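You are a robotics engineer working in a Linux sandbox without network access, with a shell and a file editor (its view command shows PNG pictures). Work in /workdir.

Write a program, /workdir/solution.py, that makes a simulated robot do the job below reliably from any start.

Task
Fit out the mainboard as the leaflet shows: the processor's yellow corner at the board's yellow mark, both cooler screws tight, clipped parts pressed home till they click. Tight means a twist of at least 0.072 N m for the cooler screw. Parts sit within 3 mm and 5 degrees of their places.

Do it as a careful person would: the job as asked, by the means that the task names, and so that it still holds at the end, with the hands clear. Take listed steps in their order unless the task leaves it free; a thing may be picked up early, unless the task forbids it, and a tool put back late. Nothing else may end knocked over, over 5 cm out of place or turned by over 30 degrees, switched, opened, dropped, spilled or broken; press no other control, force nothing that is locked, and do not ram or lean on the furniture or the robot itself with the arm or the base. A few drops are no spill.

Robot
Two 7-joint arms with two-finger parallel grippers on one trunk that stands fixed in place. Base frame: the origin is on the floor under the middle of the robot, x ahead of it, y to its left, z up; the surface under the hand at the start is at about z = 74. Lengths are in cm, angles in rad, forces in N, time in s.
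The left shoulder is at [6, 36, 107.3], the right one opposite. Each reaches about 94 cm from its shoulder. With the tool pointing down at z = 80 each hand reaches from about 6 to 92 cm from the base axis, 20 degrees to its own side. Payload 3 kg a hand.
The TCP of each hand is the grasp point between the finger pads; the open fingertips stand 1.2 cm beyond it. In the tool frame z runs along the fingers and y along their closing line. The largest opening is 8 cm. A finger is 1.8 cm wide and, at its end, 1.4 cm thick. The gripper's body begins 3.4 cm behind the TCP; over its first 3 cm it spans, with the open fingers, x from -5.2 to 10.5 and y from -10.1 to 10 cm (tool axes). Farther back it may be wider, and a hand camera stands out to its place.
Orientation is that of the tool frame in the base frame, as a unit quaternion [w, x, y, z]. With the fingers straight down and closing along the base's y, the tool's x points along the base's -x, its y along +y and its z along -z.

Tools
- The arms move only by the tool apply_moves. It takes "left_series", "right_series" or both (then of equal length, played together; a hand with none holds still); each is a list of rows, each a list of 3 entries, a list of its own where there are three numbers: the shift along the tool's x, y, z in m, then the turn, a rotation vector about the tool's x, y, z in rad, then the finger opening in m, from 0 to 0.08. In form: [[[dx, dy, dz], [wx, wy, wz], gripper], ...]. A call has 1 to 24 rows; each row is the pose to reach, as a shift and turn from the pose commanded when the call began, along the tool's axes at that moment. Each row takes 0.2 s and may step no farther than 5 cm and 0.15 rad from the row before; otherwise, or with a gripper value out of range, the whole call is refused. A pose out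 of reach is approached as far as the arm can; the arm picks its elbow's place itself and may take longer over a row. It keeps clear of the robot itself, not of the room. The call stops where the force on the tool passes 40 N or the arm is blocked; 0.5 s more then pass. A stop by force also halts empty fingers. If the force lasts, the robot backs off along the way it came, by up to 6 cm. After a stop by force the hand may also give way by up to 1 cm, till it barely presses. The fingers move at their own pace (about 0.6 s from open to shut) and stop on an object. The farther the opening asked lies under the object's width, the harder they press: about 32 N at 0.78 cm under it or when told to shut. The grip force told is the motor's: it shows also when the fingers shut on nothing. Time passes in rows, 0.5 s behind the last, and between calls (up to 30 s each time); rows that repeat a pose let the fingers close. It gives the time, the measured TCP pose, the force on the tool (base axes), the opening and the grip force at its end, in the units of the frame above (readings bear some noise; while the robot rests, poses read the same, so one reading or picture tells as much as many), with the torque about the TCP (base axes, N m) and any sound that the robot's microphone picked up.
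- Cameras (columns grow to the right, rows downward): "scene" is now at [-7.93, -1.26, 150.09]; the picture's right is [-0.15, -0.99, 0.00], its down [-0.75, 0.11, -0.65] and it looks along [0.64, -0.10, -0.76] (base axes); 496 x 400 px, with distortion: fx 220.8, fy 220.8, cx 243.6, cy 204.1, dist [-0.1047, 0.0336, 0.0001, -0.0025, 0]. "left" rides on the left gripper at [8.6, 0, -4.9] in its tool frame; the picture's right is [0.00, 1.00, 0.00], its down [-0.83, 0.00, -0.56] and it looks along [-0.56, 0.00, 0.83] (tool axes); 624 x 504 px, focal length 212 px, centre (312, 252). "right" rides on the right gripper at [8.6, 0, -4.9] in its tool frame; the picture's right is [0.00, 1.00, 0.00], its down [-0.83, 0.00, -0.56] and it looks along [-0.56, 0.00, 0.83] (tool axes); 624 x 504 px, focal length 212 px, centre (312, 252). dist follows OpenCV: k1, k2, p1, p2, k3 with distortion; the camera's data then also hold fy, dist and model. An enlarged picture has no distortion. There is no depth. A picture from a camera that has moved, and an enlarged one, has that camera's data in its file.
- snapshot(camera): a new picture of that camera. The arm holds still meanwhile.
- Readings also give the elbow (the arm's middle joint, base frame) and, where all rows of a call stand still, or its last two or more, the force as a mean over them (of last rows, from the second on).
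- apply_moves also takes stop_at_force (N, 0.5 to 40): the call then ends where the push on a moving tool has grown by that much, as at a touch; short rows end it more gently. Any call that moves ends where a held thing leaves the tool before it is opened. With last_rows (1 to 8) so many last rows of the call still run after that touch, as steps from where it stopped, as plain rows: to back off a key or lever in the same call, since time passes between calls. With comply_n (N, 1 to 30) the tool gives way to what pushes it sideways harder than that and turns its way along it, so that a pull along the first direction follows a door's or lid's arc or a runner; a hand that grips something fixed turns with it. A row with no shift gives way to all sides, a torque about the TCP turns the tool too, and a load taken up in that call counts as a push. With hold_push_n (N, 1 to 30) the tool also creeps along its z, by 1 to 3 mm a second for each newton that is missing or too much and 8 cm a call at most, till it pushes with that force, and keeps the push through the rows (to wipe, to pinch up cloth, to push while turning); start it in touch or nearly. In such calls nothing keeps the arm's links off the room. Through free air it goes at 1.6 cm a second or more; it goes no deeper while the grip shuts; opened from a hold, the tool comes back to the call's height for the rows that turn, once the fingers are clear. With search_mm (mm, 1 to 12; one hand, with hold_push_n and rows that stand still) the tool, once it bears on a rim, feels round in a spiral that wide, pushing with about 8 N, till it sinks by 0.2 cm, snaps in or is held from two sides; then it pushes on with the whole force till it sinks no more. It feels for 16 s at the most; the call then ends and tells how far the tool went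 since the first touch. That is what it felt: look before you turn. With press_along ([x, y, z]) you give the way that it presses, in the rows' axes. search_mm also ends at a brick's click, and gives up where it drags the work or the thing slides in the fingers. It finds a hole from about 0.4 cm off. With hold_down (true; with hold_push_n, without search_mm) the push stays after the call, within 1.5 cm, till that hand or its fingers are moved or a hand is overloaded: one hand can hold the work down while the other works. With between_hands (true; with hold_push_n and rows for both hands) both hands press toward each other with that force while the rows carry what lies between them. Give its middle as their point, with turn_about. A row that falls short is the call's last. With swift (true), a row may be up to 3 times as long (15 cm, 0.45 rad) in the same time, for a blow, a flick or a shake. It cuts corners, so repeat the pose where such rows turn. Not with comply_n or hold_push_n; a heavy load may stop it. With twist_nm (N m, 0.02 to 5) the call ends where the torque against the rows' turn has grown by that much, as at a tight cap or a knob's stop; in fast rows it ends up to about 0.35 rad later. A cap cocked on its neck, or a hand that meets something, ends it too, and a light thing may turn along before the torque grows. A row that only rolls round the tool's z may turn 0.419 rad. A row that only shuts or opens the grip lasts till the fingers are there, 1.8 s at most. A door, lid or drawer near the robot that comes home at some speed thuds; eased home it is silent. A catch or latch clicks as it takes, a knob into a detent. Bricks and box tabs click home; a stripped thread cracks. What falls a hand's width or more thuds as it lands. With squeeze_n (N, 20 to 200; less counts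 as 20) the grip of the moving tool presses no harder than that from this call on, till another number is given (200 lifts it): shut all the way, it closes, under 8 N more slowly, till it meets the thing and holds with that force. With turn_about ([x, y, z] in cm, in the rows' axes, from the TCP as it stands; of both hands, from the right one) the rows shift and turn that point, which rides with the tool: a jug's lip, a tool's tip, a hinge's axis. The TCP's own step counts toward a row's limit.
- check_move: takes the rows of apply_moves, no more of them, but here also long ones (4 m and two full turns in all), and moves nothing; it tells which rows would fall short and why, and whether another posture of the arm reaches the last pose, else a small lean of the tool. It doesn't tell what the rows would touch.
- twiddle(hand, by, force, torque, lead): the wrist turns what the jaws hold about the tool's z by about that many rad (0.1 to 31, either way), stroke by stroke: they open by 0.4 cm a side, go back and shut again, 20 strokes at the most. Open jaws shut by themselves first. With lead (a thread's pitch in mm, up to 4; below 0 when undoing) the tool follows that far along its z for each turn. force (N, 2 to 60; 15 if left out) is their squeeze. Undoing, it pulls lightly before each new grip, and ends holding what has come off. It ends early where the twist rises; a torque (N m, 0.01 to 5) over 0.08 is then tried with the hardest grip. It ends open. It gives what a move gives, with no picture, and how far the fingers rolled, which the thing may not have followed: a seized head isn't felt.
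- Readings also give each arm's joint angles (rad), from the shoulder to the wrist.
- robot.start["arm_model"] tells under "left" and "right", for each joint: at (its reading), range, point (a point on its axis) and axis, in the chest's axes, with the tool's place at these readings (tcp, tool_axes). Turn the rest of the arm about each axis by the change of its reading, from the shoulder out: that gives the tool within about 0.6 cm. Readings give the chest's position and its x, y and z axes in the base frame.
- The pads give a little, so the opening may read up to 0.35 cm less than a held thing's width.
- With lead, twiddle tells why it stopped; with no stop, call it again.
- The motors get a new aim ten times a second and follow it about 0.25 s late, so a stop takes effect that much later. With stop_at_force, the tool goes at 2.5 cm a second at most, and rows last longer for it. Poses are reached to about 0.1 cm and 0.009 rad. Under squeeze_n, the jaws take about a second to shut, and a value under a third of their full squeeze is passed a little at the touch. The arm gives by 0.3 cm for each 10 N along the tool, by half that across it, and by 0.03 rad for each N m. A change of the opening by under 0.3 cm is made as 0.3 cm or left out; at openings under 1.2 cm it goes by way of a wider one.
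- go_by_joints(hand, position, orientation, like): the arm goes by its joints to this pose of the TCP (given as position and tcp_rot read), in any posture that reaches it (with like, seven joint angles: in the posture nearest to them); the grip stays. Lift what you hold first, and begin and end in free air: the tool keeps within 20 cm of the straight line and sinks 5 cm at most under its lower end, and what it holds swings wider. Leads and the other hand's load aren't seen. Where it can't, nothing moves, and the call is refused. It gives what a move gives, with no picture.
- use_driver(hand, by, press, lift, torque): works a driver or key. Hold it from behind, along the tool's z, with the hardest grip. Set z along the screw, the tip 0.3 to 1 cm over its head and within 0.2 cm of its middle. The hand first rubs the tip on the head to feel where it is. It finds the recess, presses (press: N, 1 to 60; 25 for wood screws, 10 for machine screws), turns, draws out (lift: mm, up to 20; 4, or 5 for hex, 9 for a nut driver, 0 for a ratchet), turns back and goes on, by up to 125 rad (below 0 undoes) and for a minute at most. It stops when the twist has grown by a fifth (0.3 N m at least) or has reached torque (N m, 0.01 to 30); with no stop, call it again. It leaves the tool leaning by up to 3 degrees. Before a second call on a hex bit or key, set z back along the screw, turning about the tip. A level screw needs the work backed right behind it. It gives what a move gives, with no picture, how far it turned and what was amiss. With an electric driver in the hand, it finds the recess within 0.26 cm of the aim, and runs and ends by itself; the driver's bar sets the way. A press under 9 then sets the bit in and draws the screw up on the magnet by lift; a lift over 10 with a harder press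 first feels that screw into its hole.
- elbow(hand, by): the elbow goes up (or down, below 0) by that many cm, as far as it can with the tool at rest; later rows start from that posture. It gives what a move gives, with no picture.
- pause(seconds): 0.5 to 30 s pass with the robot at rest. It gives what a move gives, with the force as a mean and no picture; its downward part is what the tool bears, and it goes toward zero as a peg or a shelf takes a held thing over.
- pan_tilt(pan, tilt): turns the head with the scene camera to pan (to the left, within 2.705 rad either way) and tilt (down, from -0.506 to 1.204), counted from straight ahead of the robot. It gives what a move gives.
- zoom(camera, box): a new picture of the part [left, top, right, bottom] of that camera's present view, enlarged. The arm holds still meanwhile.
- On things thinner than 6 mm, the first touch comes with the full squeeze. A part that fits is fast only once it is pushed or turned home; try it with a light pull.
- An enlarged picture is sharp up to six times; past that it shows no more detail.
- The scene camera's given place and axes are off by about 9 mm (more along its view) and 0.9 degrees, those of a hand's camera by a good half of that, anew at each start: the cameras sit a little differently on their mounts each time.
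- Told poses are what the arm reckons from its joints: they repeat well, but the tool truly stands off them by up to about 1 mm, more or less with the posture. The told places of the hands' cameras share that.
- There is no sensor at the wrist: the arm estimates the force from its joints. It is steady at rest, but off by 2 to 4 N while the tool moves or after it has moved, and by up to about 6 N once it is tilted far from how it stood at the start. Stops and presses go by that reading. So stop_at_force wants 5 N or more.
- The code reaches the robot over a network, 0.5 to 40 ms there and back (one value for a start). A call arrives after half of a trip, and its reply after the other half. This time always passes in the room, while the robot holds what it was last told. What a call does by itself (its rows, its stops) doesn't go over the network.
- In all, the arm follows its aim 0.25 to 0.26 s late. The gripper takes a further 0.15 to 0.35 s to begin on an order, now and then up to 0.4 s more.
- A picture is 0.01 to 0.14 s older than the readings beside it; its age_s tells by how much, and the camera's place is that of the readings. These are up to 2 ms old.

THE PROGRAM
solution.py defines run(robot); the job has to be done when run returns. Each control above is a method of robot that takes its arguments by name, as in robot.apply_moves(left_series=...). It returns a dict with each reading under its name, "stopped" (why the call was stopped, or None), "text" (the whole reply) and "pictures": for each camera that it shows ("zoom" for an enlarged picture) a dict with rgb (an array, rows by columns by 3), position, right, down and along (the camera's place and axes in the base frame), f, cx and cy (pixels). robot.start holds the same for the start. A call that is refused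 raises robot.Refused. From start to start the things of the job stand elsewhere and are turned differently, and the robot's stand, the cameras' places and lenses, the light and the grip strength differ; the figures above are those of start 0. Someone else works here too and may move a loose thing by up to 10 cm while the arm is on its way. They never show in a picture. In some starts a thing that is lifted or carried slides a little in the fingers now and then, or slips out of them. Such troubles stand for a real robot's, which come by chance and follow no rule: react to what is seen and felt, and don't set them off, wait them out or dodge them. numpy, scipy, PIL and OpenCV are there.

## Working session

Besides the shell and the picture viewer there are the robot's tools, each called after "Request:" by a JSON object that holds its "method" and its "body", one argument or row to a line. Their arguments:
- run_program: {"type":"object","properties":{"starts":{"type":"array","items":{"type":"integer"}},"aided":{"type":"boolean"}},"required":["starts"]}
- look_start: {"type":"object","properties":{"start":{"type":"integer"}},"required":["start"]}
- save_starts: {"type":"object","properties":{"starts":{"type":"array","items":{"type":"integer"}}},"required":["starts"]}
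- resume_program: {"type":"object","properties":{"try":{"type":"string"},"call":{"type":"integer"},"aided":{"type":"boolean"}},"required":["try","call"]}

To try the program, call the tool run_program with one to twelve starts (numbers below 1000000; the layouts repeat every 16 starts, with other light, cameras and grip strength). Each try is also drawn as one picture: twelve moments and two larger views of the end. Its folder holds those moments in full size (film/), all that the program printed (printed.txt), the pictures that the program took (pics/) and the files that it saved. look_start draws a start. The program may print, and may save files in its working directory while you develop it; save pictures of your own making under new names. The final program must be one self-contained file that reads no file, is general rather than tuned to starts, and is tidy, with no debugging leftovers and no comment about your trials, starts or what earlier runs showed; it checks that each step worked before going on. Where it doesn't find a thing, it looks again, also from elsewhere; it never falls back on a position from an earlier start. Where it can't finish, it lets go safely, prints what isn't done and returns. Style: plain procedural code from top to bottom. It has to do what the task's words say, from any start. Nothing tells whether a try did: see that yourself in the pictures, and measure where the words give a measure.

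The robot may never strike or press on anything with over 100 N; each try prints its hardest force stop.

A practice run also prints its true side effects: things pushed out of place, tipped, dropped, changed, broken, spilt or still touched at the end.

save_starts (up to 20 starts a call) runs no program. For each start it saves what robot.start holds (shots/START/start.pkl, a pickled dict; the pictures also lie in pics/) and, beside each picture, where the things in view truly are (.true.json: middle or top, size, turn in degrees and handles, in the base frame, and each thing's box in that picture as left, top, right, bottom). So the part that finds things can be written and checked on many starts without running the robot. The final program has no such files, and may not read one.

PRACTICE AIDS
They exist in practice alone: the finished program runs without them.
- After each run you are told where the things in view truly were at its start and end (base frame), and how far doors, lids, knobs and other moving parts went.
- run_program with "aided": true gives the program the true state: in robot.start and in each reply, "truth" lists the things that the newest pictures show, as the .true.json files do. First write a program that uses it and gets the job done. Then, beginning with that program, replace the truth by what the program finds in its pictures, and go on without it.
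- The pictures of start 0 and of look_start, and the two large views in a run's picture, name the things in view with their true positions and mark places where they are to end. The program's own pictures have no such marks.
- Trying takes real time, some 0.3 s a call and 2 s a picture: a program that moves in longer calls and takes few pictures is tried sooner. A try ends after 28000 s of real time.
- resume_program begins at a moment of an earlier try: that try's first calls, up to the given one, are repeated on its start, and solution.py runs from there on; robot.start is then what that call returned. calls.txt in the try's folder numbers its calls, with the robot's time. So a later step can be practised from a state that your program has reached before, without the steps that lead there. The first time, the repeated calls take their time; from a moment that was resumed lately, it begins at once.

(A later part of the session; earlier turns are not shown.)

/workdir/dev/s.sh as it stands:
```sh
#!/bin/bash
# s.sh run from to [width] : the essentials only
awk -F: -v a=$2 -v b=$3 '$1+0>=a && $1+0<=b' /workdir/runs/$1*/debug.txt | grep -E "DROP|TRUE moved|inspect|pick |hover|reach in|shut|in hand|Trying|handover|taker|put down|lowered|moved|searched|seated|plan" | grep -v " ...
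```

```bash
cd /workdir
for f in runs/03[5-9]_* runs/04*; do [ -f $f/debug.txt ] && awk -v f=$(basename $f) '/: pick /{split($1,a,":");p=a[1];pn=$3" "$4} /slipped out/{split($1,a,":"); if(f!="")print f,"pick@"p,"slip@"a[1],$5,$6}' $f/debug.txt; done; grep -h "left the tool" runs/04[23]*/debug.txt | head -3 | cut -c1-400
```

```text
036_start145 pick@ slip@240 tall sink
036_start146 pick@ slip@256 drive sink
036_start149 pick@ slip@99 processor has
036_start149 pick@ slip@550 fan has
038_start177 pick@112 slip@127 frame has
038_start177 pick@489 slip@517 screw 2
038_start178 pick@117 slip@137 frame has
038_start180 pick@79 slip@103 processor has
038_start183 pick@283 slip@302 cooler has
038_start183 pick@461 slip@486 screw 2
038_start187 pick@284 slip@301 cooler has
038_start187 pick@315 slip@326 cooler has
040_start202 pick@610 slip@626 screw 1
040_start206 pick@634 slip@646 cooler has
041_start208 pick@62 slip@83 processor has
041_start208 pick@152 slip@200 frame has
041_start208 pick@371 slip@386 drive sink
041_start211 pick@155 slip@177 low sink
041_start216 pick@805 slip@820 screw 2
042_start233 pick@763 slip@775 video card
042_start237 pick@153 slip@167 low sink
042_start237 pick@728 slip@743 network card
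042_start238 pick@319 slip@342 chipset sink
043_start241 pick@556 slip@579 drive sink
043_start241 pick@1103 slip@1116 memory 2
043_start250 pick@208 slip@220 tall sink
043_start250 pick@275 slip@292 drive sink
043_start250 pick@563 slip@607 screw 2
043_start250 pick@850 slip@872 memory 1
043_start251 pick@159 slip@170 low sink
043_start251 pick@937 slip@952 video card
773:     apply_moves r f[0.1,-0.3,-0.7] tq[-0.06,0.0,-0.12] w1.39 g0 | stopped in row 5 (right hand): the held thing left the tool; the commanded pose is now the measured one
165:     apply_moves l f[0.1,0.3,0.2] tq[-0.01,-0.07,0.03] w0.00 g21 | stopped in row 7 (left hand): the held thing left the tool; the commanded pose is now the measured one
741:     apply_moves r f[-0.1,-0.5,0.1] tq[0.1,-0.2,-0.06] w0.00 g19 | stopped in row 7 (right hand): the held thing left the tool; the commanded pose is now the measured one
```

```bash
cd /workdir && cat src/d_see.py
```

```text
# ---------------------------------------------------------------- pictures

def as_view(hand, picture):
    return SimpleNamespace(hand=hand, tool=tool(hand), width=width(hand), rgb=picture["rgb"], f=picture["f"],
                           centre=np.array([picture["cx"], picture["cy"]]), maps=[],
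                           open=np.ones(picture["rgb"].shape[:2], np.uint8))


def camera(view):
    """The camera's pose; its z looks ahead."""
    return view.tool @ S.mount[view.hand]


def pixels(view, local):
    """The pixels of points that are given in the camera's frame."""
    return view.centre + view.f * local[..., :2] / np.maximum(local[..., 2:], 0.5)


def project(view, points):
    return pixels(view, apply(inverse(camera(view)), points))


def in_picture(view, spots, margin=0):
    return ((spots >= margin) & (spots < np.array(view.rgb.shape[1::-1]) - margin)).all(-1)


def on_level(view, spots, z):
    """Where the pixels' rays meet the height z."""
    eye = camera(view)
    rays = np.append((spots - view.centre) / view.f, np.ones(spots.shape[:-1] + (1,)), -1) @ eye[:3, :3].T
    return eye[:3, 3] + rays * ((z - eye[2, 3]) / np.minimum(rays[..., 2], -0.05))[..., None]


def sharpness(view, point):
    """Pixels to a cm at this point."""
    return view.f / max(apply(inverse(camera(view)), point)[2], 3)


def step_up(value, edge, softness):
    return np.clip((value - edge) / softness + 0.5, 0, 1)


def colour_maps(view):
    """A pyramid of maps: how much each pixel looks like each of the COLOURS, and its edge's direction."""
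    if not view.maps:
        image = cv2.GaussianBlur(view.rgb.astype(np.float32), (0, 0), 0.8) * S.balance[view.hand]
        red, green, blue = cv2.split(image)
        a, b, value = red - (green + blue) / 2, (green - blue) * 0.866, image.max(2)
        saturation, hue = np.hypot(a, b) / (value + 10), np.degrees(np.arctan2(b, a))
        plain = 1 - step_up(saturation, 0.2, 0.12)
        value = value / np.percentile(value[plain >= np.percentile(plain, 70)], 65)
        across, down = cv2.Sobel(image, -1, 1, 0) / 8, cv2.Sobel(image, -1, 0, 1) / 8
        slope = np.sqrt((across ** 2 + down ** 2).mean(2)) + 1e-3
        weight = slope / (slope ** 2 + 9) / np.sqrt(slope ** 2 + 9)
        maps = [(1 - step_up(np.abs((hue - h + 180) % 360 - 180), 9 if abs(h) < 50 else 20, 8))
                * step_up(saturation, 0.22, 0.14) for h in HUES.values()]
        for name in ("orange", "gold"):
            maps[COLOURS.index(name)] *= step_up(saturation, 0.45, 0.15)
        for name in ("brown", "wood"):
            maps[COLOURS.index(name)] *= 1 - step_up(saturation, 0.55, 0.15)
        maps += [plain * (1 - step_up(value, 0.68, 0.3)), plain * step_up(value, 1.17, 0.25),
                 plain * step_up(value, 1.12, 0.25), 0.5 * plain,
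                 plain * step_up(cv2.GaussianBlur(slope, (0, 0), 2), 2.5, 3),
                 weight * (across ** 2 - down ** 2).mean(2), weight * 2 * (across * down).mean(2)]
        level = np.dstack(maps).astype(np.float32)
        for k in range(6):
            scaled = level.copy()
            scaled[..., -2:] /= np.linalg.norm(level[..., -2:], axis=2, keepdims=True) + 0.7 / 1.6 ** k
            view.maps.append(scaled.astype(np.float16))
            level = cv2.pyrDown(level)
    return view.maps


def cells(image, spots):
    spots = spots.astype(int)
    return spots[..., 1].clip(0, image.shape[0] - 1), spots[..., 0].clip(0, image.shape[1] - 1)


def look_up(view, level, spots, channel):
    maps = colour_maps(view)[level]
    return maps[(*cells(maps, spots / 2 ** level + 0.5 * (level > 0)), channel)] * view.open[cells(view.open, spots)]


def likeness(name, views, poses, blur):
    """How well the thing's colours and edges agree with the pictures in each of the poses, from 0 to 2."""
    if len(poses) > 8000:
        return np.concatenate([likeness(name, views, half, blur) for half in np.array_split(poses, 2)])
    model = model_of(name)
    sums = np.zeros((len(poses), 4))
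    for view in views:
        local = inverse(camera(view)) @ poses
        middles = local[:, :3, :3] @ model.middle + local[:, :3, 3]
        reach = model.radius * view.f / np.maximum(middles[:, 2:], 3)
        shown = in_picture(view, pixels(view, middles), -0.5 * reach) & (middles[:, 2] > 3)
        if not shown.any():
            continue
        level = int(np.clip(np.round(np.log2(blur * view.f / np.median(middles[shown, 2]))), 0, 5))
        sights = (np.einsum("ni,nij->nj", -middles, local[:, :3, :3]) @ SIGHTS.T).argmax(1)
        for sight in np.unique(sights[shown]):
            these = np.flatnonzero(shown & (sights == sight))
            axes, origin = local[these, :3, :3].transpose(0, 2, 1), local[these, None, :3, 3]
            edges, faces = (points[:70 if len(poses) > 3000 else None] for points in model.sketch[sight])
            spots = pixels(view, model.face[faces] @ axes + origin)
            seen = in_picture(view, spots)
            sums[these, 0] += (look_up(view, level, spots, model.colour[faces]) * seen).sum(1) / max(len(faces), 1)
            sums[these, 1] += seen.sum(1) / max(len(faces), 1)
            points = model.edge[edges] @ axes + origin
            spots = pixels(view, points)
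            u, v = np.moveaxis(pixels(view, points + 0.01 * model.tangent[edges] @ axes) - spots, -1, 0)
            seen = in_picture(view, spots)
            agree = (v * v - u * u) * look_up(view, level, spots, -2) - 2 * u * v * look_up(view, level, spots, -1)
            sums[these, 2] += (agree / (u * u + v * v + 1e-9) * seen).mean(1)
            sums[these, 3] += seen.mean(1)
    return sums[:, 0] / np.maximum(sums[:, 1], 0.8) + sums[:, 2] / np.maximum(sums[:, 3], 0.8)


LEVEL = np.array([1, 1, 0, 0, 0, 1])  # the freedom of a thing that rests on the table
FREE = np.ones(6)


def jiggled(name, poses, count, blur, freedom):
    """For each pose, itself and others near it."""
    model = model_of(name)
    steps = S.random.normal(size=(len(poses), count, 6)) * freedom * np.repeat([blur, 1.3 * blur / model.radius], 3)
    steps[:, 0] = 0
    turns = Rotation.from_rotvec(steps[..., 3:].reshape(-1, 3)).as_matrix()
    result = np.repeat(poses[:, None], count, 1)
    middles = result[..., :3, :3] @ model.middle + result[..., :3, 3] + steps[..., :3]
    result[..., :3, :3] = turns.reshape(len(poses), count, 3, 3) @ result[..., :3, :3]
    result[..., :3, 3] = middles - result[..., :3, :3] @ model.middle
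    return result


def relief(name):
    """Two maps of the height of all other things, a mm to a cell: with their outlines drawn in, and drawn out."""
    corners = [apply(pose, CORNERS * half) for pose, half in zip(*obstacles(name))]
    maps = np.full((2, 1200, 1600), TABLE, np.float32)
    for heights, rank in zip(maps, (4, 7)):
        for top, k in sorted((np.sort(points[:, 2])[rank], k) for k, points in enumerate(corners)):
            if TABLE < top < TABLE + 8:
                cv2.fillConvexPoly(heights, cv2.convexHull(np.int32(corners[k][:, 1::-1] * 10 + [800, 0])), top)
    return cv2.erode(cv2.dilate(maps[0], np.ones((3, 3))), np.ones((7, 7))), cv2.dilate(maps[1], np.ones((3, 3)))


def clearance(name, poses, heights):
    """How far the thing in each pose is above a map of heights."""
    if len(poses) > 8000:
        return np.concatenate([clearance(name, half, heights) for half in np.array_split(poses, 2)])
    edge = model_of(name).edge
    points = edge[::len(edge) // 120] @ poses[:, :3, :3].transpose(0, 2, 1) + poses[:, None, :3, 3]
    return (points[..., 2] - heights[cells(heights, points[..., 1::-1] * 10 + [800, 0])]).min(1)


def misfit(name, poses, maps):
    """How far the thing in each pose would be sunk into the things under it, or float above them."""
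    sunk, afloat = -clearance(name, poses, maps[0]), clearance(name, poses, maps[1])
    return np.clip(np.maximum(sunk - 0.15, afloat - 0.25), 0, 1)


def best_distinct(name, poses, scores, count, gap):
    """The indices of the best poses that differ from each other."""
    model = model_of(name)
    marks = (model.middle + np.diag(model.half)) @ poses[:, :3, :3].transpose(0, 2, 1) + poses[:, None, :3, 3]
    left, chosen = np.argsort(-scores)[:2000], []
    while len(left) and len(chosen) < count:
        chosen.append(left[0])
        left = left[np.linalg.norm(marks[left] - marks[left[0]], axis=2).max(1) > gap]
    return chosen


def climb(name, views, poses, blurs, freedom=LEVEL, count=24, maps=None):
    """Improves the best of the guessed poses at ever finer blur; gives poses and scores, best first.

    With maps of the relief, the thing has to rest on that.
    """
    def rated(poses, blur):
        return likeness(name, views, poses, blur) - (misfit(name, poses, maps) if maps else 0)

    scores = rated(poses, blurs[0])
    for blur in blurs:
        poses = poses[best_distinct(name, poses, scores, count, 2.5 * blur)]
        for scale in (1, 0.7, 0.5, 0.35):
            near = jiggled(name, poses, 6 + 6 * int(np.count_nonzero(freedom)), blur * scale, freedom)
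            scores = rated(near.reshape(-1, 4, 4), blur).reshape(near.shape[:2])
            poses, scores = near[np.arange(len(near)), scores.argmax(1)], scores.max(1)
        count = max(4, count // 2)
    order = best_distinct(name, poses, scores, count, 2.5 * blurs[-1])
    return poses[order], scores[order]


def swung(postures, yaws):
    """For each of the yaws, one of the postures, taken at random and turned about the vertical."""
    turns = np.tile(np.eye(4), (len(yaws), 1, 1))
    turns[:, :3, :3] = Rotation.from_euler("z", yaws[:, None]).as_matrix()
    return turns @ np.array(postures)[S.random.integers(len(postures), size=len(yaws))]


def guesses(name, views, postures, count, near, radius):
    """Random poses near a point that put a coloured point of the thing on a pixel of that colour."""
    model = model_of(name)
    poses = []
    for colour in np.unique(model.colour):
        spots = []
        for view in views:
            weights = colour_maps(view)[1][..., colour] * view.open[::2, ::2]
            rows_, columns = np.nonzero(weights > 0.4)
            spots.append(np.column_stack([columns, rows_]) * 2.0 + 0.5)
        spots = [s[np.hypot(*(on_level(view, s, TABLE + 1)[:, :2] - near[:2]).T) < radius]
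                 for view, s in zip(views, spots)]
        share = count / len(np.unique(model.colour)) / max(1, sum(map(len, spots)))
        for view, found in zip(views, spots):
            number = int(share * len(found))
            if number:
                turned = swung(postures, S.random.uniform(0, 2 * np.pi, number))
                points = S.random.choice(model.face[model.colour == colour], number)
                points = np.einsum("nij,nj->ni", turned[:, :3, :3], points) + turned[:, :3, 3]
                turned[:, :2, 3] += (on_level(view, S.random.choice(found, number), points[:, 2]) - points)[:, :2]
                poses.append(turned)
    return np.concatenate(poses) if poses else np.zeros((0, 4, 4))


def find_edges(image, spots, normals, reach):
    """The offset of the nearest clear edge along each normal, in pixels, and its contrast."""
    offsets = np.arange(-reach - 1, reach + 1.01, 0.5)
    profile = 0
    for sideways in (-1.5, 0, 1.5):
        grid = (spots + sideways * normals[:, ::-1] * [1, -1])[:, None] + offsets[:, None] * normals[:, None] - 0.5
        profile = profile + cv2.remap(image, grid.astype(np.float32), None, cv2.INTER_LINEAR,
                                      borderMode=cv2.BORDER_REPLICATE) / 3
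    slope = np.linalg.norm(profile[:, 2:] - profile[:, :-2], axis=-1)
    before, middle, after = slope[:, :-2], slope[:, 1:-1], slope[:, 2:]
    peaks = middle * (middle >= before) * (middle > after)
    best = np.arange(len(spots)), (np.sqrt(peaks) * np.exp(-1.4 * (offsets[2:-2] / reach) ** 2)).argmax(1)
    bend = np.minimum(before - 2 * middle + after, -1e-6)
    return offsets[2:-2][best[1]] + np.clip(0.25 * (before - after) / bend, -0.5, 0.5)[best], peaks[best]


def placed(boxes, pose):
    return pose @ boxes[0], boxes[1]


def joined(*groups):
    return np.concatenate([g[0] for g in groups]), np.concatenate([g[1] for g in groups])


def fingers_in(view):
    poses, halves = hand_boxes(view.width)
    return view.tool @ poses[:7], halves[:7]


def refine(name, views, pose, prior, spread, pivot, others=None, reach=0.15):
    """Fits the thing's edges to the pictures. Gives the pose and the share of its edges that were found.

    The pose may leave the prior by about the spread, along and about the pivot's axes.
    """
    model = model_of(name)
    images = [cv2.GaussianBlur(view.rgb.astype(np.float32), (0, 0), 0.8) for view in views]
    seen = []
    for view in views:
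        eye = camera(view)[:3, 3]
        chosen = np.flatnonzero(visible_edges(model, apply(inverse(pose), eye), model.cores))
        points = apply(pose, model.edge[chosen])
        clear = in_picture(view, project(view, points), 6) & (points[:, 2] > TABLE - 0.1)
        hiding = fingers_in(view)
        seen.append(chosen[clear & ~covered(points, eye, joined(hiding, others) if others else hiding)])
    if sum(map(len, seen)) < 20:
        return pose, 0.0
    for stage in reach * np.array([1, 0.7, 0.5, 0.35, 0.25, 0.25]):
        slopes, misses, weights, limits = [], [], [], []
        for view, image, chosen in zip(views, images, seen):
            if len(chosen) == 0:
                continue
            points = apply(pose, model.edge[chosen])
            spots = project(view, points)
            along = unit(project(view, apply(pose, model.edge[chosen] + 0.01 * model.tangent[chosen])) - spots)
            normals = along[:, ::-1] * [1, -1]
            scale = sharpness(view, points.mean(0))
            span = np.ceil(max(2.5, stage * scale) * 2) / 2
            offsets, contrast = find_edges(image, spots, normals, span)
            slope = np.column_stack([((project(view, points + 0.001 * axis) - spots) * normals).sum(1) * 1000
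                                     for axis in pivot[:3, :3].T])
            slopes.append(np.hstack([slope, np.cross(apply(inverse(pivot), points), slope)]))
            misses.append(offsets)
            weights.append(np.minimum(contrast / 10, 1) * (contrast > 2.2))
            limits.append(np.tile([span / 4, max(1.2, 0.025 * scale)], (len(chosen), 1)))
        slopes, misses, weights, limits = map(np.concatenate, (slopes, misses, weights, limits))
        away = six_of(inverse(pivot) @ pose @ inverse(prior) @ pivot)
        firmness = np.diag(max(10, len(misses) / 25) / np.square(spread))
        step = np.zeros(6)
        for _ in range(8):
            weighted = slopes.T * weights / (1 + ((misses - slopes @ step) / limits[:, 0]) ** 2)
            step = np.linalg.solve(weighted @ slopes + firmness, weighted @ misses - firmness @ away)
        pose = pivot @ nudge(step) @ inverse(pivot) @ pose
    found = (np.abs(misses - slopes @ step) < limits[:, 1]) & (weights > 0)
    ways = np.abs(model.tangent[np.concatenate(seen)]).argmax(1)
    return pose, float(np.average(found, weights=np.bincount(ways)[ways] ** -0.5))  # a rare direction tells more


# ---------------------------------------------------------------- the board's dots

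def gold_dots(view, board):
    """The pixels of small yellow spots."""
    red, green, blue = cv2.split(view.rgb.astype(np.float32))
    yellow = (red + green) / 2 - blue
    size = max(0.058 * sharpness(view, on_level(view, np.array(view.rgb.shape[1::-1]) / 2, board[2, 3])), 0.9)
    peak = cv2.GaussianBlur(yellow, (0, 0), size) - cv2.GaussianBlur(yellow, (0, 0), 2.2 * size)
    v, u = np.nonzero((peak == cv2.dilate(peak, np.ones((int(2 * size) * 2 + 1,) * 2))) & (peak > 3))
    inner = in_picture(view, np.column_stack([u, v]), 3 * size + 2)
    u, v = u[inner], v[inner]
    du, dv = (peak[v, u + 1] - peak[v, u - 1]) / 2, (peak[v + 1, u] - peak[v - 1, u]) / 2
    uu, vv = peak[v, u + 1] + peak[v, u - 1] - 2 * peak[v, u], peak[v + 1, u] + peak[v - 1, u] - 2 * peak[v, u]
    uv = (peak[v + 1, u + 1] + peak[v - 1, u - 1] - peak[v + 1, u - 1] - peak[v - 1, u + 1]) / 4
    bend = uu * vv - uv * uv
    spots = np.column_stack([u - (vv * du - uv * dv) / (bend + 1e-9), v - (uu * dv - uv * du) / (bend + 1e-9)])
    return spots[bend > 0.15 * (uu + vv) ** 2] + 0.5


def match_dots(view, board, doubt):
    """Pairs the picture's dots with the board's, if the board is within doubt cm of this pose.

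    Gives the board's pose as this picture shows it, and the paired dots and pixels; or None.
    """
    spots = gold_dots(view, board)
    found = apply(inverse(board), on_level(view, spots, board[2, 3]))[:, :2]
    spots, found = (a[(np.abs(found) < 12 + doubt).all(1)] for a in (spots, found))
    if len(spots) < 7:
        return None
    best, middle, bins = 0, found.mean(0), np.arange(-doubt, doubt + 0.05, 0.05)
    for scale in 1 + 0.01 * np.arange(-int(3 * doubt), int(3 * doubt) + 1):
        for angle in 0.7 * np.arange(-int(3 * doubt), int(3 * doubt) + 1):
            moved = middle + scale * (found - middle) @ turn("z", angle)[:2, :2].T
            offsets = (DOTS[None, :, :2] - moved[:, None]).reshape(-1, 2)
            votes = np.histogram2d(*offsets[(np.abs(offsets) < doubt).all(1)].T, bins=[bins, bins])[0]
            votes = cv2.GaussianBlur(votes, (0, 0), 1.2, borderType=cv2.BORDER_CONSTANT)
            if votes.max() > best:
                best, aligned = votes.max(), moved + bins[list(np.unravel_index(votes.argmax(), votes.shape))] + 0.025
    if not best:
        return None
    gaps, nearest = cKDTree(DOTS[:, :2]).query(aligned)
    paired, six = gaps < 0.15, np.zeros(6)
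    pivot, scale = board @ shift(*middle), sharpness(view, apply(board, [*middle, 0]))
    spread = doubt * np.array([0.5, 0.5, 0.3, 0.006, 0.006, 0.02])

    def moved_board(six):
        return pivot @ nudge(six) @ inverse(pivot) @ board

    def misses(six):
        seen = project(view, apply(moved_board(six), DOTS[nearest[paired]]))
        return np.append((seen - spots[paired]) / (0.01 * scale), six / spread)

    for gate in (0.1, 0.06, 0.04):
        if paired.sum() < 7:
            return None
        six = least_squares(misses, six, loss="soft_l1", x_scale=spread).x
        gaps, nearest = cKDTree(project(view, apply(moved_board(six), DOTS))).query(spots)
        paired = gaps < gate * scale
    if paired.sum() < max(7, 0.25 * len(spots)):
        return None
    return moved_board(six), DOTS[nearest[paired]], spots[paired]


def calibrate(matches, board):
    """Finds how each camera sits on its hand from the dots in several views. Gives the board's pose."""
    spread = np.concatenate([[0.7] * 3, [0.015] * 3] * 2 + [[3, 3, 0.05, 0.0005, 0.0005, 0.2]]
                            + [[0.025] * 3 + [0.001] * 3] * len(matches))

    def misses(unknown):
        sixes = unknown.reshape(-1, 6)
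        result = [unknown / spread]
        for (view, dots, spots), slack in zip(matches, sixes[3:]):
            eye = camera(view) @ nudge(sixes[HANDS.index(view.hand)]) @ nudge(slack)
            result.append((pixels(view, apply(inverse(eye) @ board @ nudge(sixes[2]), dots)) - spots).ravel() / 0.4)
        return np.concatenate(result)

    sixes = least_squares(misses, 0 * spread, x_scale=spread).x.reshape(-1, 6)
    S.mount = {hand: S.mount[hand] @ nudge(six) for hand, six in zip(HANDS, sixes)}
    return board @ nudge(sixes[2])
```

```bash
cd /workdir && for s in "042_start233 763 800" "042_start237 728 760" "043_start241 1103 1130" "043_start250 850 885" "043_start251 937 965"; do set -- $s; echo "== $1"; dev/s.sh $1 $2 $3 130 | head -14; done; sed -n 937,953p runs/043_start251/calls.txt | cut -c1-200
```

```text
== 042_start233
763: inspect V (75.66 -42.46 76.30 y152.1 t90.0) (75.52 -42.47 76.52 y152.6 t89.7) 0.84 [1.41]
763: plan V None 12 inf
763: pick V right [-3.10 0.10 3.17 | -0.0 -127.3 -127.3] 7.13
768: hover V [-0.08 0.04 -0.03 | 0.0 -0.0 -0.0] 0.89 2.0
771: reach in [-0.03 -0.01 -0.01 | -0.1 -0.2 -0.1]
772: shut 6.38 6.33
775: !!: the V has slipped out of the fingers
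789: inspect V (75.57 -42.42 76.30 y153.1 t90.0) (75.54 -42.42 76.31 y153.2 t90.0) 0.47 [1.32]
792: inspect V (75.57 -42.42 76.30 y153.1 t90.0) (75.57 -42.43 76.55 y153.1 t89.8) 0.82 [1.41]
792: plan V None 10 inf
792: pick V right [-3.10 0.26 3.17 | 12.7 121.0 121.0] 7.13
797: hover V [-0.07 0.05 -0.05 | 0.0 -0.2 -0.0] 0.91 2.0
800: reach in [0.01 -0.01 -0.06 | 0.2 0.2 0.0]
== 042_start237
728: TRUE moved socket frame [62.6, -5.8, 76.0] 94.0 0
728: TRUE moved M [73.0, -6.2, 77.6] 4.0 0
728: inspect N (61.21 -34.83 74.60 y-87.5 t0.0) (61.00 -34.80 74.58 y-87.4 t0.0) 0.72 [1.00]
728: plan N None 39 0.7
728: pick N right [0.30 -0.30 4.40 | 0.0 -0.0 0.0] 1.56
733: hover N [0.00 -0.06 0.00 | 0.0 0.0 0.0] 0.67 2.5
736: reach in [0.02 0.03 0.03 | -0.0 0.2 -0.0]
737: shut 0.77 0.76
740: in hand N [0.01 -0.02 -0.00 | -0.2 0.1 0.1] 0.85 0.79
743: !!: the N has slipped out of the fingers
746: TRUE moved N [65.8, -27.7, 75.3] -89.0 90
756: inspect N (62.78 -26.92 74.71 y-88.2 t91.6) (62.80 -26.93 74.75 y-88.5 t91.2) 0.78 [1.32]
759: inspect N (62.78 -26.92 74.71 y-88.2 t91.6) (62.79 -26.94 74.79 y-88.4 t91.7) 0.7 [1.29]
759: plan N None 0 inf
== 043_start241
1103: inspect M2 (39.44 0.16 74.60 y25.0 t0.0) (38.69 0.45 71.11 y22.0 t9.7) 0.62 [0.98]
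1103: plan M2 None 0 inf
1103: plan M2 0.8 371 inf
1103: pick M2 left [1.19 2.03 1.71 | 63.2 78.1 78.1] 4.22
1109: hover M2 [-0.02 0.07 -0.04 | -0.0 -0.0 0.0] 0.61 1.25
1112: reach in [0.04 0.02 -0.00 | -0.1 -0.0 -0.1]
1113: shut 3.38 3.42
1116: !!: the M2 has slipped out of the fingers
1119: TRUE moved M [39.1, 0.3, 74.3] 161.0 90
1129: inspect M2 (37.55 -0.40 75.36 y24.4 t107.8) (37.48 -0.41 74.04 y55.8 t96.3) 0.84 [1.44]
== 043_start250
850: inspect M1 (45.05 -20.61 75.76 y-75.9 t69.1) (45.08 -20.65 75.67 y-75.3 t65.9) 0.71 [1.38]
850: plan M1 None 0 inf
850: plan M1 0.8 52 inf
850: pick M1 right [-0.91 -6.60 1.71 | 69.4 -69.2 -69.2] 4.22
855: hover M1 [0.04 0.06 0.10 | 0.2 0.0 -0.1] 0.78 1.25
858: reach in [0.01 -0.03 -0.07 | -0.0 0.2 0.1]
861: shut 3.38 3.42
864: in hand M1 [-0.01 0.04 0.01 | 0.5 1.1 -0.4] 0.68 3.38
864: handover (58.68 22.60 81.02 y91.0 t45.2) [0.00 0.00 3.10 | 0.0 -0.0 -90.0] 0.62
872: !!: the M1 has slipped out of the fingers
878: TRUE moved M [55.9, 20.7, 74.3] -116.0 90
== 043_start251
937: inspect V (70.57 -15.77 76.30 y0.1 t90.0) (70.65 -15.64 76.07 y0.8 t90.9) 0.82 [1.41]
937: plan V None 7 inf
937: pick V right [7.40 0.10 3.44 | -90.0 -0.0 0.0] 6.59
943: hover V [-0.02 -0.01 0.01 | -0.0 0.2 -0.0] 0.99 2.0
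946: reach in [-0.01 0.12 0.00 | -0.3 0.1 0.1]
949: shut 5.58 5.79
952: !!: the V has slipped out of the fingers
955: TRUE moved V [72.8, -17.9, 75.1] 5.0 90
965: inspect V (70.70 -14.87 76.30 y5.6 t90.0) (70.77 -14.71 76.28 y4.9 t90.0) 0.62 [1.36]
937 1418.4 s zoom
938 1420.5 s apply_moves
939 1421.5 s elbow
940 1425.0 s apply_moves
941 1427.5 s apply_moves
942 1428.6 s pause
943 1428.6 s zoom
944 1429.5 s apply_moves
945 1430.5 s pause
946 1432.8 s apply_moves
947 1433.6 s apply_moves
948 1434.6 s pause
949 1436.2 s apply_moves
950 1438.3 s apply_moves
951 1439.8 s pause
952 1440.3 s apply_moves
953 1442.9 s apply_moves
```

```bash
cd /workdir && echo == 254; dev/s.sh 043_start254 572 1184 125 | grep -vE "reach in|plan|hover" | head -70
```

```text
== 254
580: TRUE moved cooler fan [68.0, -1.4, 80.1] -88.0 0
580: inspect M1 (53.25 -33.27 74.60 y-166.8 t0.0) (52.99 -33.24 74.60 y-166.6 t0.0) 0.72 [1.1]
580: pick M1 right [0.00 0.00 3.10 | 0.0 -0.0 -90.0] 1.42
589: shut 0.65 0.62
592: in hand M1 [0.01 0.01 -0.02 | 0.3 -0.2 0.1] 0.85 0.65
593: DROP M1 (57.83 -25.21 85.17 y-140.4 t0.3)
596: !!: DROPPED M1
600: TRUE moved M [60.8, -20.8, 74.9] -94.0 90
611: inspect M1 (59.67 -22.10 75.23 y55.9 t98.1) (59.66 -22.07 75.02 y69.6 t96.8) 0.72 [1.42]
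614: inspect M1 (59.67 -22.10 75.23 y55.9 t98.1) (59.69 -22.04 74.85 y87.7 t92.4) 0.66 [1.34]
618: inspect M1 (59.66 -22.10 75.06 y-127.2 t92.5) (59.65 -22.03 74.88 y18.1 t88.3) 0.72 [1.22]
621: inspect M1 (59.66 -22.10 75.06 y-127.2 t92.5) (59.67 -22.06 74.90 y37.7 t88.1) 0.74 [1.22]
621: pick M1 left [-0.91 1.09 1.71 | 69.5 -69.0 -69.0] 4.22
642: shut 3.39 3.42
645: in hand M1 [-0.03 0.03 0.01 | 0.4 0.0 0.0] 0.64 3.39
645: handover (60.59 25.27 86.14 y-90.7 t62.1) [-0.00 -2.53 3.37 | 37.5 37.5 -84.2] 0.62
654: in hand M1 [-0.00 0.00 -0.01 | 0.2 0.2 -0.1] 0.62 3.39
657: taker sees [-0.07 0.12 -0.05 | 0.3 -0.1 -0.1] 0.7
661: shut 0.69 0.62
666: in hand M1 [-0.00 0.02 -0.01 | -0.2 -0.4 0.1] 0.78 0.69
675: in hand M1 [0.01 -0.02 0.00 | 0.1 -0.2 -0.1] 0.76 0.69
684: lowered [0.01 -0.04 0.26 | 0.1 0.3 0.0]
694: !!: the M1 has to be gripped anew to be pressed home
701: TRUE moved M [67.1, -9.5, 77.8] 92.0 5
701: inspect M1 (67.02 -9.41 76.00 y-87.7 t0.4) (67.11 -9.62 76.00 y-87.3 t0.4) 0.65 [0.37]
701: pick M1 left [0.00 0.00 3.10 | 0.0 -0.0 90.0] 1.42
714: shut 0.65 0.62
717: in hand M1 [0.03 -0.01 0.09 | -0.2 -0.1 0.1] 0.68 0.65
721: in hand M1 [0.01 0.02 -0.03 | -0.2 -0.1 -0.4] 0.65 0.65
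724: lowered [-0.00 -0.05 0.18 | -0.2 0.0 0.0]
739: in hand M1 [0.02 -0.03 0.40 | 0.0 -0.0 0.0] 0.67 0.63
748: lowered [0.00 0.04 -0.05 | -0.1 0.0 -0.2]
764: in hand M1 [-0.02 -0.01 -0.05 | -0.2 0.3 -0.0] 0.62 0.65
771: lowered [0.05 -0.01 -0.09 | -0.1 0.2 0.1]
786: !!: the M1 has to be gripped anew to be pressed home
806: inspect M1 (67.27 -9.61 76.01 y92.3 t3.5) (67.19 -9.20 76.08 y92.9 t6.9) 0.85 [0.91]
809: inspect M1 (67.27 -9.61 76.01 y92.3 t3.5) (67.14 -9.29 76.12 y92.9 t5.3) 0.8 [1.09]
812: inspect M1 (67.15 -9.38 76.28 y92.7 t2.4) (67.07 -9.27 76.25 y92.8 t5.7) 0.88 [0.88]
815: inspect M1 (67.15 -9.38 76.28 y92.7 t2.4) (67.14 -9.27 76.12 y92.9 t5.7) 0.82 [1.08]
818: inspect M1 (67.30 -8.93 76.32 y92.8 t13.1) (66.90 -9.22 75.82 y92.9 t7.6) 0.87 [0.81]
821: inspect M1 (67.30 -8.93 76.32 y92.8 t13.1) (67.15 -9.27 76.17 y92.9 t5.3) 0.77 [1.07]
825: inspect M1 (67.26 -11.71 76.00 y-87.6 t0.0) (65.26 -12.18 76.00 y-87.7 t0.0) 0.65 [0.48]
828: inspect M1 (67.02 -9.00 76.14 y93.4 t9.5) (66.98 -9.14 76.32 y92.6 t7.6) 0.88 [0.85]
831: inspect M1 (67.02 -9.00 76.14 y93.4 t9.5) (67.15 -9.27 76.17 y92.8 t5.6) 0.79 [1.06]
831: pick M1 left [0.00 0.00 3.10 | 0.0 -0.0 90.0] 1.42
849: shut 0.0 0.62
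851: !!: the fingers did not get hold of the M1
858: inspect M1 (65.11 -12.65 76.00 y-88.8 t0.0) (64.10 -12.42 76.00 y-87.7 t0.0) 0.65 [0.36]
858: pick M1 left [0.00 0.00 3.10 | 0.0 -0.0 90.0] 1.42
866: !!: the M1 is no longer where it was
873: inspect M1 (64.10 -12.42 76.00 y-87.7 t0.0) (64.03 -12.37 76.00 y-87.7 t0.0) 0.6 [0.31]
873: pick M1 left [0.00 0.00 3.10 | 0.0 -0.0 90.0] 1.42
881: !!: the M1 is no longer where it was
899: inspect M1 (66.86 -9.27 79.10 y-84.8 t130.1) (66.83 -9.22 79.18 y-86.0 t127.8) 0.66 [0.48]
902: inspect M1 (66.86 -9.27 79.10 y-84.8 t130.1) (66.82 -9.22 79.17 y-83.6 t127.8) 0.57 [0.56]
905: inspect M1 (67.07 -9.29 76.43 y93.0 t6.5) (66.95 -9.22 76.45 y92.8 t6.6) 0.95 [0.92]
908: inspect M1 (67.07 -9.29 76.43 y93.0 t6.5) (67.12 -9.27 76.11 y92.9 t5.4) 0.81 [1.09]
912: inspect M1 (67.26 -11.71 76.00 y-87.6 t0.0) (65.24 -12.20 76.00 y-87.6 t0.0) 0.63 [0.46]
915: inspect M1 (66.61 -9.85 76.23 y94.0 t7.0) (66.71 -9.62 76.15 y93.4 t4.9) 0.77 [0.84]
918: inspect M1 (66.61 -9.85 76.23 y94.0 t7.0) (67.14 -9.27 76.14 y92.7 t5.5) 0.82 [1.09]
921: inspect M1 (67.16 -9.31 76.00 y-87.6 t0.0) (67.18 -9.53 76.00 y-87.4 t0.0) 0.83 [0.46]
921: pick M1 left [0.00 0.00 3.10 | 0.0 -0.0 90.0] 1.42
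933: shut 0.65 0.62
936: in hand M1 [-0.01 -0.03 0.25 | -0.0 -0.5 0.1] 0.67 0.65
940: in hand M1 [-0.02 -0.00 0.12 | 0.3 0.4 0.1] 0.7 0.65
943: lowered [0.03 -0.02 -0.09 | 0.1 0.1 -0.1]
963: in hand M1 [0.05 0.10 -0.00 | -0.1 -0.5 -0.9] 0.61 0.7
966: lowered [-0.01 0.05 -0.10 | -0.2 0.2 0.3]
983: in hand M1 [0.20 -0.10 -1.32 | -0.7 -2.6 0.6] 0.72 0.7
988: lowered [0.09 0.01 0.73 | -0.1 -0.0 -0.0]
```

```bash
cd /workdir; echo == 245N; dev/s.sh 043_start245 1269 1510 120 | grep -vE "reach in|plan|hover" | head -24; echo == 252N; dev/s.sh 043_start252 1473 1700 120 | grep -vE "reach in|plan|hover" | head -22
```

```text
== 245N
1269: !!: the M2 is no longer where it was
1277: inspect N (58.47 -37.03 74.60 y-104.2 t0.0) (58.37 -37.02 74.59 y-104.4 t0.0) 0.72 [1.05]
1277: pick N right [0.30 -0.30 4.40 | -0.0 -0.0 -180.0] 1.56
1290: shut 0.77 0.76
1293: in hand N [-0.01 -0.03 0.02 | 0.0 0.0 -0.0] 0.83 0.8
1294: DROP N (51.29 -22.07 81.13 y-8.6 t0.3)
1297: !!: DROPPED N
1303: TRUE moved M [57.1, -23.2, 74.3] -85.0 90
1303: TRUE moved N [54.5, -26.5, 75.1] 34.0 90
1312: inspect N (38.16 -26.78 75.27 y91.0 t29.9) (37.70 -26.98 74.03 y100.5 t26.6) 0.3 [0.75]
1315: inspect N (38.16 -26.78 75.27 y91.0 t29.9) (37.50 -25.86 75.07 y100.4 t27.3) 0.23 [0.70]
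1319: inspect N (37.61 -31.77 74.68 y98.7 t20.1) (37.71 -31.68 74.15 y107.3 t33.9) 0.25 [0.74]
1322: inspect N (38.84 -30.51 74.60 y95.7 t0.0) (38.65 -30.49 74.60 y92.1 t0.0) 0.1 [0.05]
1325: inspect N (52.56 -21.11 76.27 y5.1 t34.1) (53.91 -20.91 75.57 y6.6 t13.0) 0.65 [0.95]
1328: inspect N (52.56 -21.11 76.27 y5.1 t34.1) (54.55 -20.77 74.48 y8.1 t25.8) 0.4 [0.71]
1333: inspect N (38.91 -26.97 74.60 y-85.4 t0.0) (38.85 -27.11 74.60 y-83.7 t0.0) 0.09 [0.01]
1352: moved M2 (56.17 -24.63 74.74 y-85.3 t5.2) (56.71 -23.12 74.60 y98.4 t0.0)
1358: inspect N (38.54 -59.56 74.36 y-86.7 t16.2) (38.54 -58.61 74.14 y-81.2 t33.2) 0.47 [0.92]
1361: inspect N (38.54 -59.56 74.36 y-86.7 t16.2) (38.72 -59.53 74.08 y-86.8 t17.6) 0.25 [0.39]
1368: inspect N (36.72 55.79 74.60 y77.0 t0.0) (34.53 57.46 74.60 y73.0 t0.0) 0.23 [0.64]
1374: inspect N (38.68 -14.54 74.17 y-88.9 t13.2) (37.91 -14.94 74.36 y-87.0 t18.4) 0.47 [0.90]
1377: inspect N (38.68 -14.54 74.17 y-88.9 t13.2) (38.75 -14.57 74.15 y-88.1 t16.6) 0.24 [0.11]
1383: inspect N (37.97 59.75 76.40 y-80.6 t45.9) (38.25 60.61 76.19 y-74.4 t45.4) 0.65 [0.96]
1386: inspect N (37.97 59.75 76.40 y-80.6 t45.9) (38.07 58.29 73.96 y-77.3 t42.7) 0.34 [0.81]
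== 252N
1478: TRUE moved M [62.5, -24.1, 77.6] -93.0 0
1478: inspect N (57.73 -38.68 74.60 y-90.2 t0.0) (57.68 -38.71 74.58 y-89.9 t0.0) 0.78 [1.02]
1478: pick N right [0.30 -0.30 4.40 | -0.0 -0.0 -180.0] 1.56
1487: shut 0.76 0.76
1490: in hand N [-0.02 0.03 0.00 | 0.2 -0.1 -0.1] 0.84 0.79
1491: DROP N (54.43 -22.14 81.09 y-91.6 t0.4)
1494: !!: DROPPED N
1497: TRUE moved N [54.4, -10.2, 79.2] -11.0 90
1507: inspect N (41.27 -28.25 74.60 y130.5 t0.0) (41.29 -28.34 74.60 y130.0 t0.0) 0.14 [0.01]
1510: inspect N (55.13 -13.16 76.34 y84.7 t23.5) (56.39 -12.17 75.93 y78.3 t18.3) 0.48 [0.97]
1513: inspect N (55.13 -13.16 76.34 y84.7 t23.5) (55.17 -13.15 76.35 y84.7 t23.4) 0.31 [0.52]
1516: inspect N (55.43 -11.59 76.60 y85.9 t25.8) (55.66 -14.10 75.64 y83.1 t40.8) 0.43 [0.87]
1519: inspect N (55.43 -11.59 76.60 y85.9 t25.8) (55.09 -13.60 76.67 y94.0 t33.0) 0.39 [0.89]
1522: inspect N (55.32 -8.87 75.67 y-98.1 t7.9) (55.47 -8.81 75.51 y-97.3 t6.6) 0.3 [0.60]
1525: inspect N (55.32 -8.87 75.67 y-98.1 t7.9) (55.04 -9.93 76.72 y-91.7 t19.9) 0.38 [0.63]
1529: inspect N (55.12 -12.37 76.15 y87.2 t19.0) (55.64 -13.01 75.92 y91.1 t27.4) 0.43 [0.87]
1532: inspect N (55.12 -12.37 76.15 y87.2 t19.0) (55.10 -12.35 76.10 y87.6 t18.2) 0.33 [0.29]
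1558: inspect N (36.04 56.46 74.60 y73.5 t0.0) (34.19 57.62 74.60 y71.6 t0.0) 0.26 [0.69]
1561: inspect N (36.04 56.46 74.60 y73.5 t0.0) (38.17 55.94 72.85 y97.4 t31.6) 0.29 [0.72]
1568: inspect N (38.71 -15.55 74.11 y-88.4 t10.9) (37.95 -15.28 74.43 y-85.8 t21.6) 0.52 [0.90]
1571: inspect N (38.71 -15.55 74.11 y-88.4 t10.9) (38.34 -14.67 72.92 y-85.4 t22.8) 0.3 [0.45]
1574: inspect N (38.70 -10.67 74.18 y-87.2 t15.1) (37.94 -10.33 74.77 y-85.9 t21.7) 0.5 [0.89]
```

```bash
cd /workdir && echo == 250V; dev/s.sh 043_start250 1218 1360 120 | grep -vE "reach in|hover" | head -36; echo == 251V; dev/s.sh 043_start251 965 1125 120 | grep -vE "reach in|hover" | head -36
```

```text
== 250V
1221: TRUE moved N [48.1, -23.6, 78.8] 6.0 0
1221: inspect V (52.52 -50.12 75.20 y-179.9 t25.0) (52.60 -50.06 75.21 y-179.4 t25.0) 0.58 [1.14]
1224: inspect V (52.52 -50.12 75.20 y-179.9 t25.0) (52.59 -50.29 74.93 y-179.3 t27.0) 0.78 [1.39]
1224: plan V None 74 1.3
1224: pick V right [0.30 -0.97 5.30 | -0.0 -0.0 -180.0] 2.90
1235: shut 2.11 2.1
1238: in hand V [0.01 -0.02 0.22 | 0.1 -0.4 0.0] 0.72 2.11
1240: DROP V (50.36 -21.31 85.20 y-12.2 t2.2)
1243: !!: DROPPED V
1248: TRUE moved V [56.1, -20.3, 77.9] -29.0 81
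1258: inspect V (53.11 -22.18 76.41 y-28.8 t80.9) (53.16 -22.26 76.41 y-28.6 t81.6) 0.77 [1.27]
1261: inspect V (53.11 -22.18 76.41 y-28.8 t80.9) (53.13 -22.31 76.42 y-28.5 t79.7) 0.74 [1.19]
1261: plan V None 17 inf
1261: pick V right [7.40 -1.60 3.46 | 0.0 127.3 -127.3] 6.08
1271: shut 5.59 5.28
1273: !!: the fingers did not get hold of the V
1277: inspect V (53.17 -22.21 76.43 y-28.5 t79.7) (53.14 -22.24 76.42 y-28.5 t79.8) 0.73 [1.21]
1280: inspect V (53.17 -22.21 76.43 y-28.5 t79.7) (53.10 -22.31 76.46 y-28.6 t79.7) 0.79 [1.20]
1280: plan V None 17 inf
1280: pick V right [7.40 -1.60 3.46 | 0.0 127.3 -127.3] 6.08
1289: shut 5.59 5.28
1291: !!: the fingers did not get hold of the V
1306: inspect V (53.08 -22.13 76.23 y-29.8 t76.0) (53.05 -22.26 76.42 y-29.1 t77.3) 0.77 [1.21]
1309: inspect V (53.08 -22.13 76.23 y-29.8 t76.0) (53.03 -22.29 76.35 y-29.4 t79.1) 0.8 [1.19]
1309: plan V None 17 inf
1309: pick V right [7.40 -1.60 3.46 | 0.0 127.3 -127.3] 6.08
1318: shut 5.62 5.28
1320: !!: the fingers did not get hold of the V
1324: inspect V (53.16 -22.29 76.33 y-29.1 t79.1) (53.00 -22.28 76.33 y-29.8 t79.1) 0.73 [1.20]
1327: inspect V (53.16 -22.29 76.33 y-29.1 t79.1) (53.01 -22.29 76.42 y-29.4 t79.6) 0.73 [1.21]
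1327: plan V None 17 inf
1327: pick V right [7.39 -1.76 3.46 | -12.7 121.0 -121.0] 6.08
1336: shut 5.6 5.28
1338: !!: the fingers did not get hold of the V
1342: inspect V (53.06 -22.30 76.40 y-29.9 t79.6) (52.96 -22.29 76.39 y-29.9 t79.6) 0.77 [1.22]
1345: inspect V (53.06 -22.30 76.40 y-29.9 t79.6) (52.93 -22.30 76.37 y-30.1 t80.0) 0.73 [1.21]
== 251V
965: inspect V (70.70 -14.87 76.30 y5.6 t90.0) (70.77 -14.71 76.28 y4.9 t90.0) 0.62 [1.36]
968: inspect V (70.70 -14.87 76.30 y5.6 t90.0) (70.74 -14.73 76.01 y4.9 t90.3) 0.73 [1.37]
968: plan V None 7 inf
968: pick V right [7.40 0.10 3.44 | -90.0 -0.0 0.0] 6.59
977: shut 5.58 5.79
980: in hand V [-0.01 0.09 0.00 | -0.0 0.3 -0.4] 0.92 5.58
980: handover (46.56 -3.45 81.70 y179.7 t48.4) [0.30 -0.97 5.30 | 0.0 -0.0 0.0] 2.1
990: in hand V [-0.00 0.01 0.01 | 0.0 -0.2 -0.1] 0.88 5.58
993: taker sees [-0.08 -0.10 -0.03 | -0.0 -0.9 -0.0] 0.67
997: shut 2.11 2.1
1002: in hand V [-0.05 -0.01 -0.05 | -0.4 -0.1 -0.0] 0.77 2.11
1007: DROP V (60.81 2.06 86.27 y-46.3 t17.4)
1010: !!: DROPPED V
1013: TRUE moved V [62.8, 10.4, 76.7] -90.0 89
1013: TRUE moved processor rest [56.5, 17.9, 74.7] -55.0 0
1024: inspect V (59.39 12.08 75.44 y-89.3 t90.6) (59.43 11.96 75.66 y-89.7 t89.7) 0.77 [1.25]
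1027: inspect V (59.39 12.08 75.44 y-89.3 t90.6) (59.44 12.00 75.50 y-89.5 t90.2) 0.66 [1.22]
1031: inspect V (59.46 12.01 75.42 y-88.8 t87.9) (59.44 11.95 75.64 y-89.5 t89.1) 0.72 [1.25]
1034: inspect V (59.46 12.01 75.42 y-88.8 t87.9) (59.46 11.96 75.54 y-89.4 t88.7) 0.63 [1.22]
1037: inspect V (66.18 8.57 75.34 y90.7 t79.5) (66.32 8.82 76.30 y90.2 t90.2) 0.77 [1.22]
1040: inspect V (66.18 8.57 75.34 y90.7 t79.5) (66.22 8.68 75.78 y90.4 t82.9) 0.62 [1.08]
1044: inspect V (63.87 16.96 74.60 y-99.1 t0.0) (63.75 16.88 74.60 y-98.2 t0.0) 0.15 [0.54]
1047: inspect V (60.36 20.24 74.60 y-60.6 t0.0) (60.36 20.11 74.60 y-60.4 t0.0) 0.12 [0.44]
1047: plan V None 8 inf
1047: pick V left [7.39 -1.86 3.46 | 88.6 18.8 18.8] 6.08
1058: shut 5.58 5.28
1060: !!: the fingers did not get hold of the V
1074: inspect V (59.31 11.98 76.67 y-88.2 t95.0) (59.36 12.02 75.68 y-89.4 t90.0) 0.75 [1.26]
1077: inspect V (59.31 11.98 76.67 y-88.2 t95.0) (59.42 12.03 75.53 y-89.2 t89.8) 0.74 [1.23]
1077: plan V None 8 inf
1077: pick V left [7.39 -1.86 3.46 | 88.6 18.8 18.8] 6.08
1085: shut 5.58 5.28
1087: !!: the fingers did not get hold of the V
1091: inspect V (59.48 12.01 75.56 y-89.2 t89.8) (59.38 12.04 75.57 y-89.6 t89.8) 0.76 [1.26]
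1094: inspect V (59.48 12.01 75.56 y-89.2 t89.8) (59.41 12.02 75.58 y-89.4 t89.5) 0.67 [1.20]
1094: plan V None 7 inf
```

```bash
cd /workdir && cat dev/v.py | head -30; python3 dev/v.py "043_start245:1303,1306,1309;043_start252:1497,1500,1503" 3 0.8 raw
```

```text
exec(open('/workdir/dev/off.py').read())
# usage: v.py "run:tags|call ranges;run:..." [cols] [scale] [raw]
ims=[];labels=[]
for spec in sys.argv[1].split(';'):
    run,sel=(spec.split(':')+[''])[:2];L=load(run+'*')
    if sel and sel[0].isdigit():
        R=[tuple(map(int,(r.split('-')*2)[:2])) for r in sel.split(',')];L=[l for l in L if any(a<=l['call']<=b for a,b in R)]
    elif sel: L=[l for l in L if l['tag'] in sel.split(',')]
    for l in L:
        S.mount=l['mount'];v=l['view']
        it=[(l.get('name',l['tag']),l['pose'])] if l.get('pose') is not None else []
        it+=l.get('more',[])
        ims.append(draw(v,it,r=1) if len(sys.argv)<5 else v.rgb);labels.append('%d %s'%(l['call'],l['tag']))
mont(ims,int(sys.argv[2]) if len(sys.argv)>2 else 4,sc=float(sys.argv[3]) if len(sys.argv)>3 else .5,labels=labels)
```

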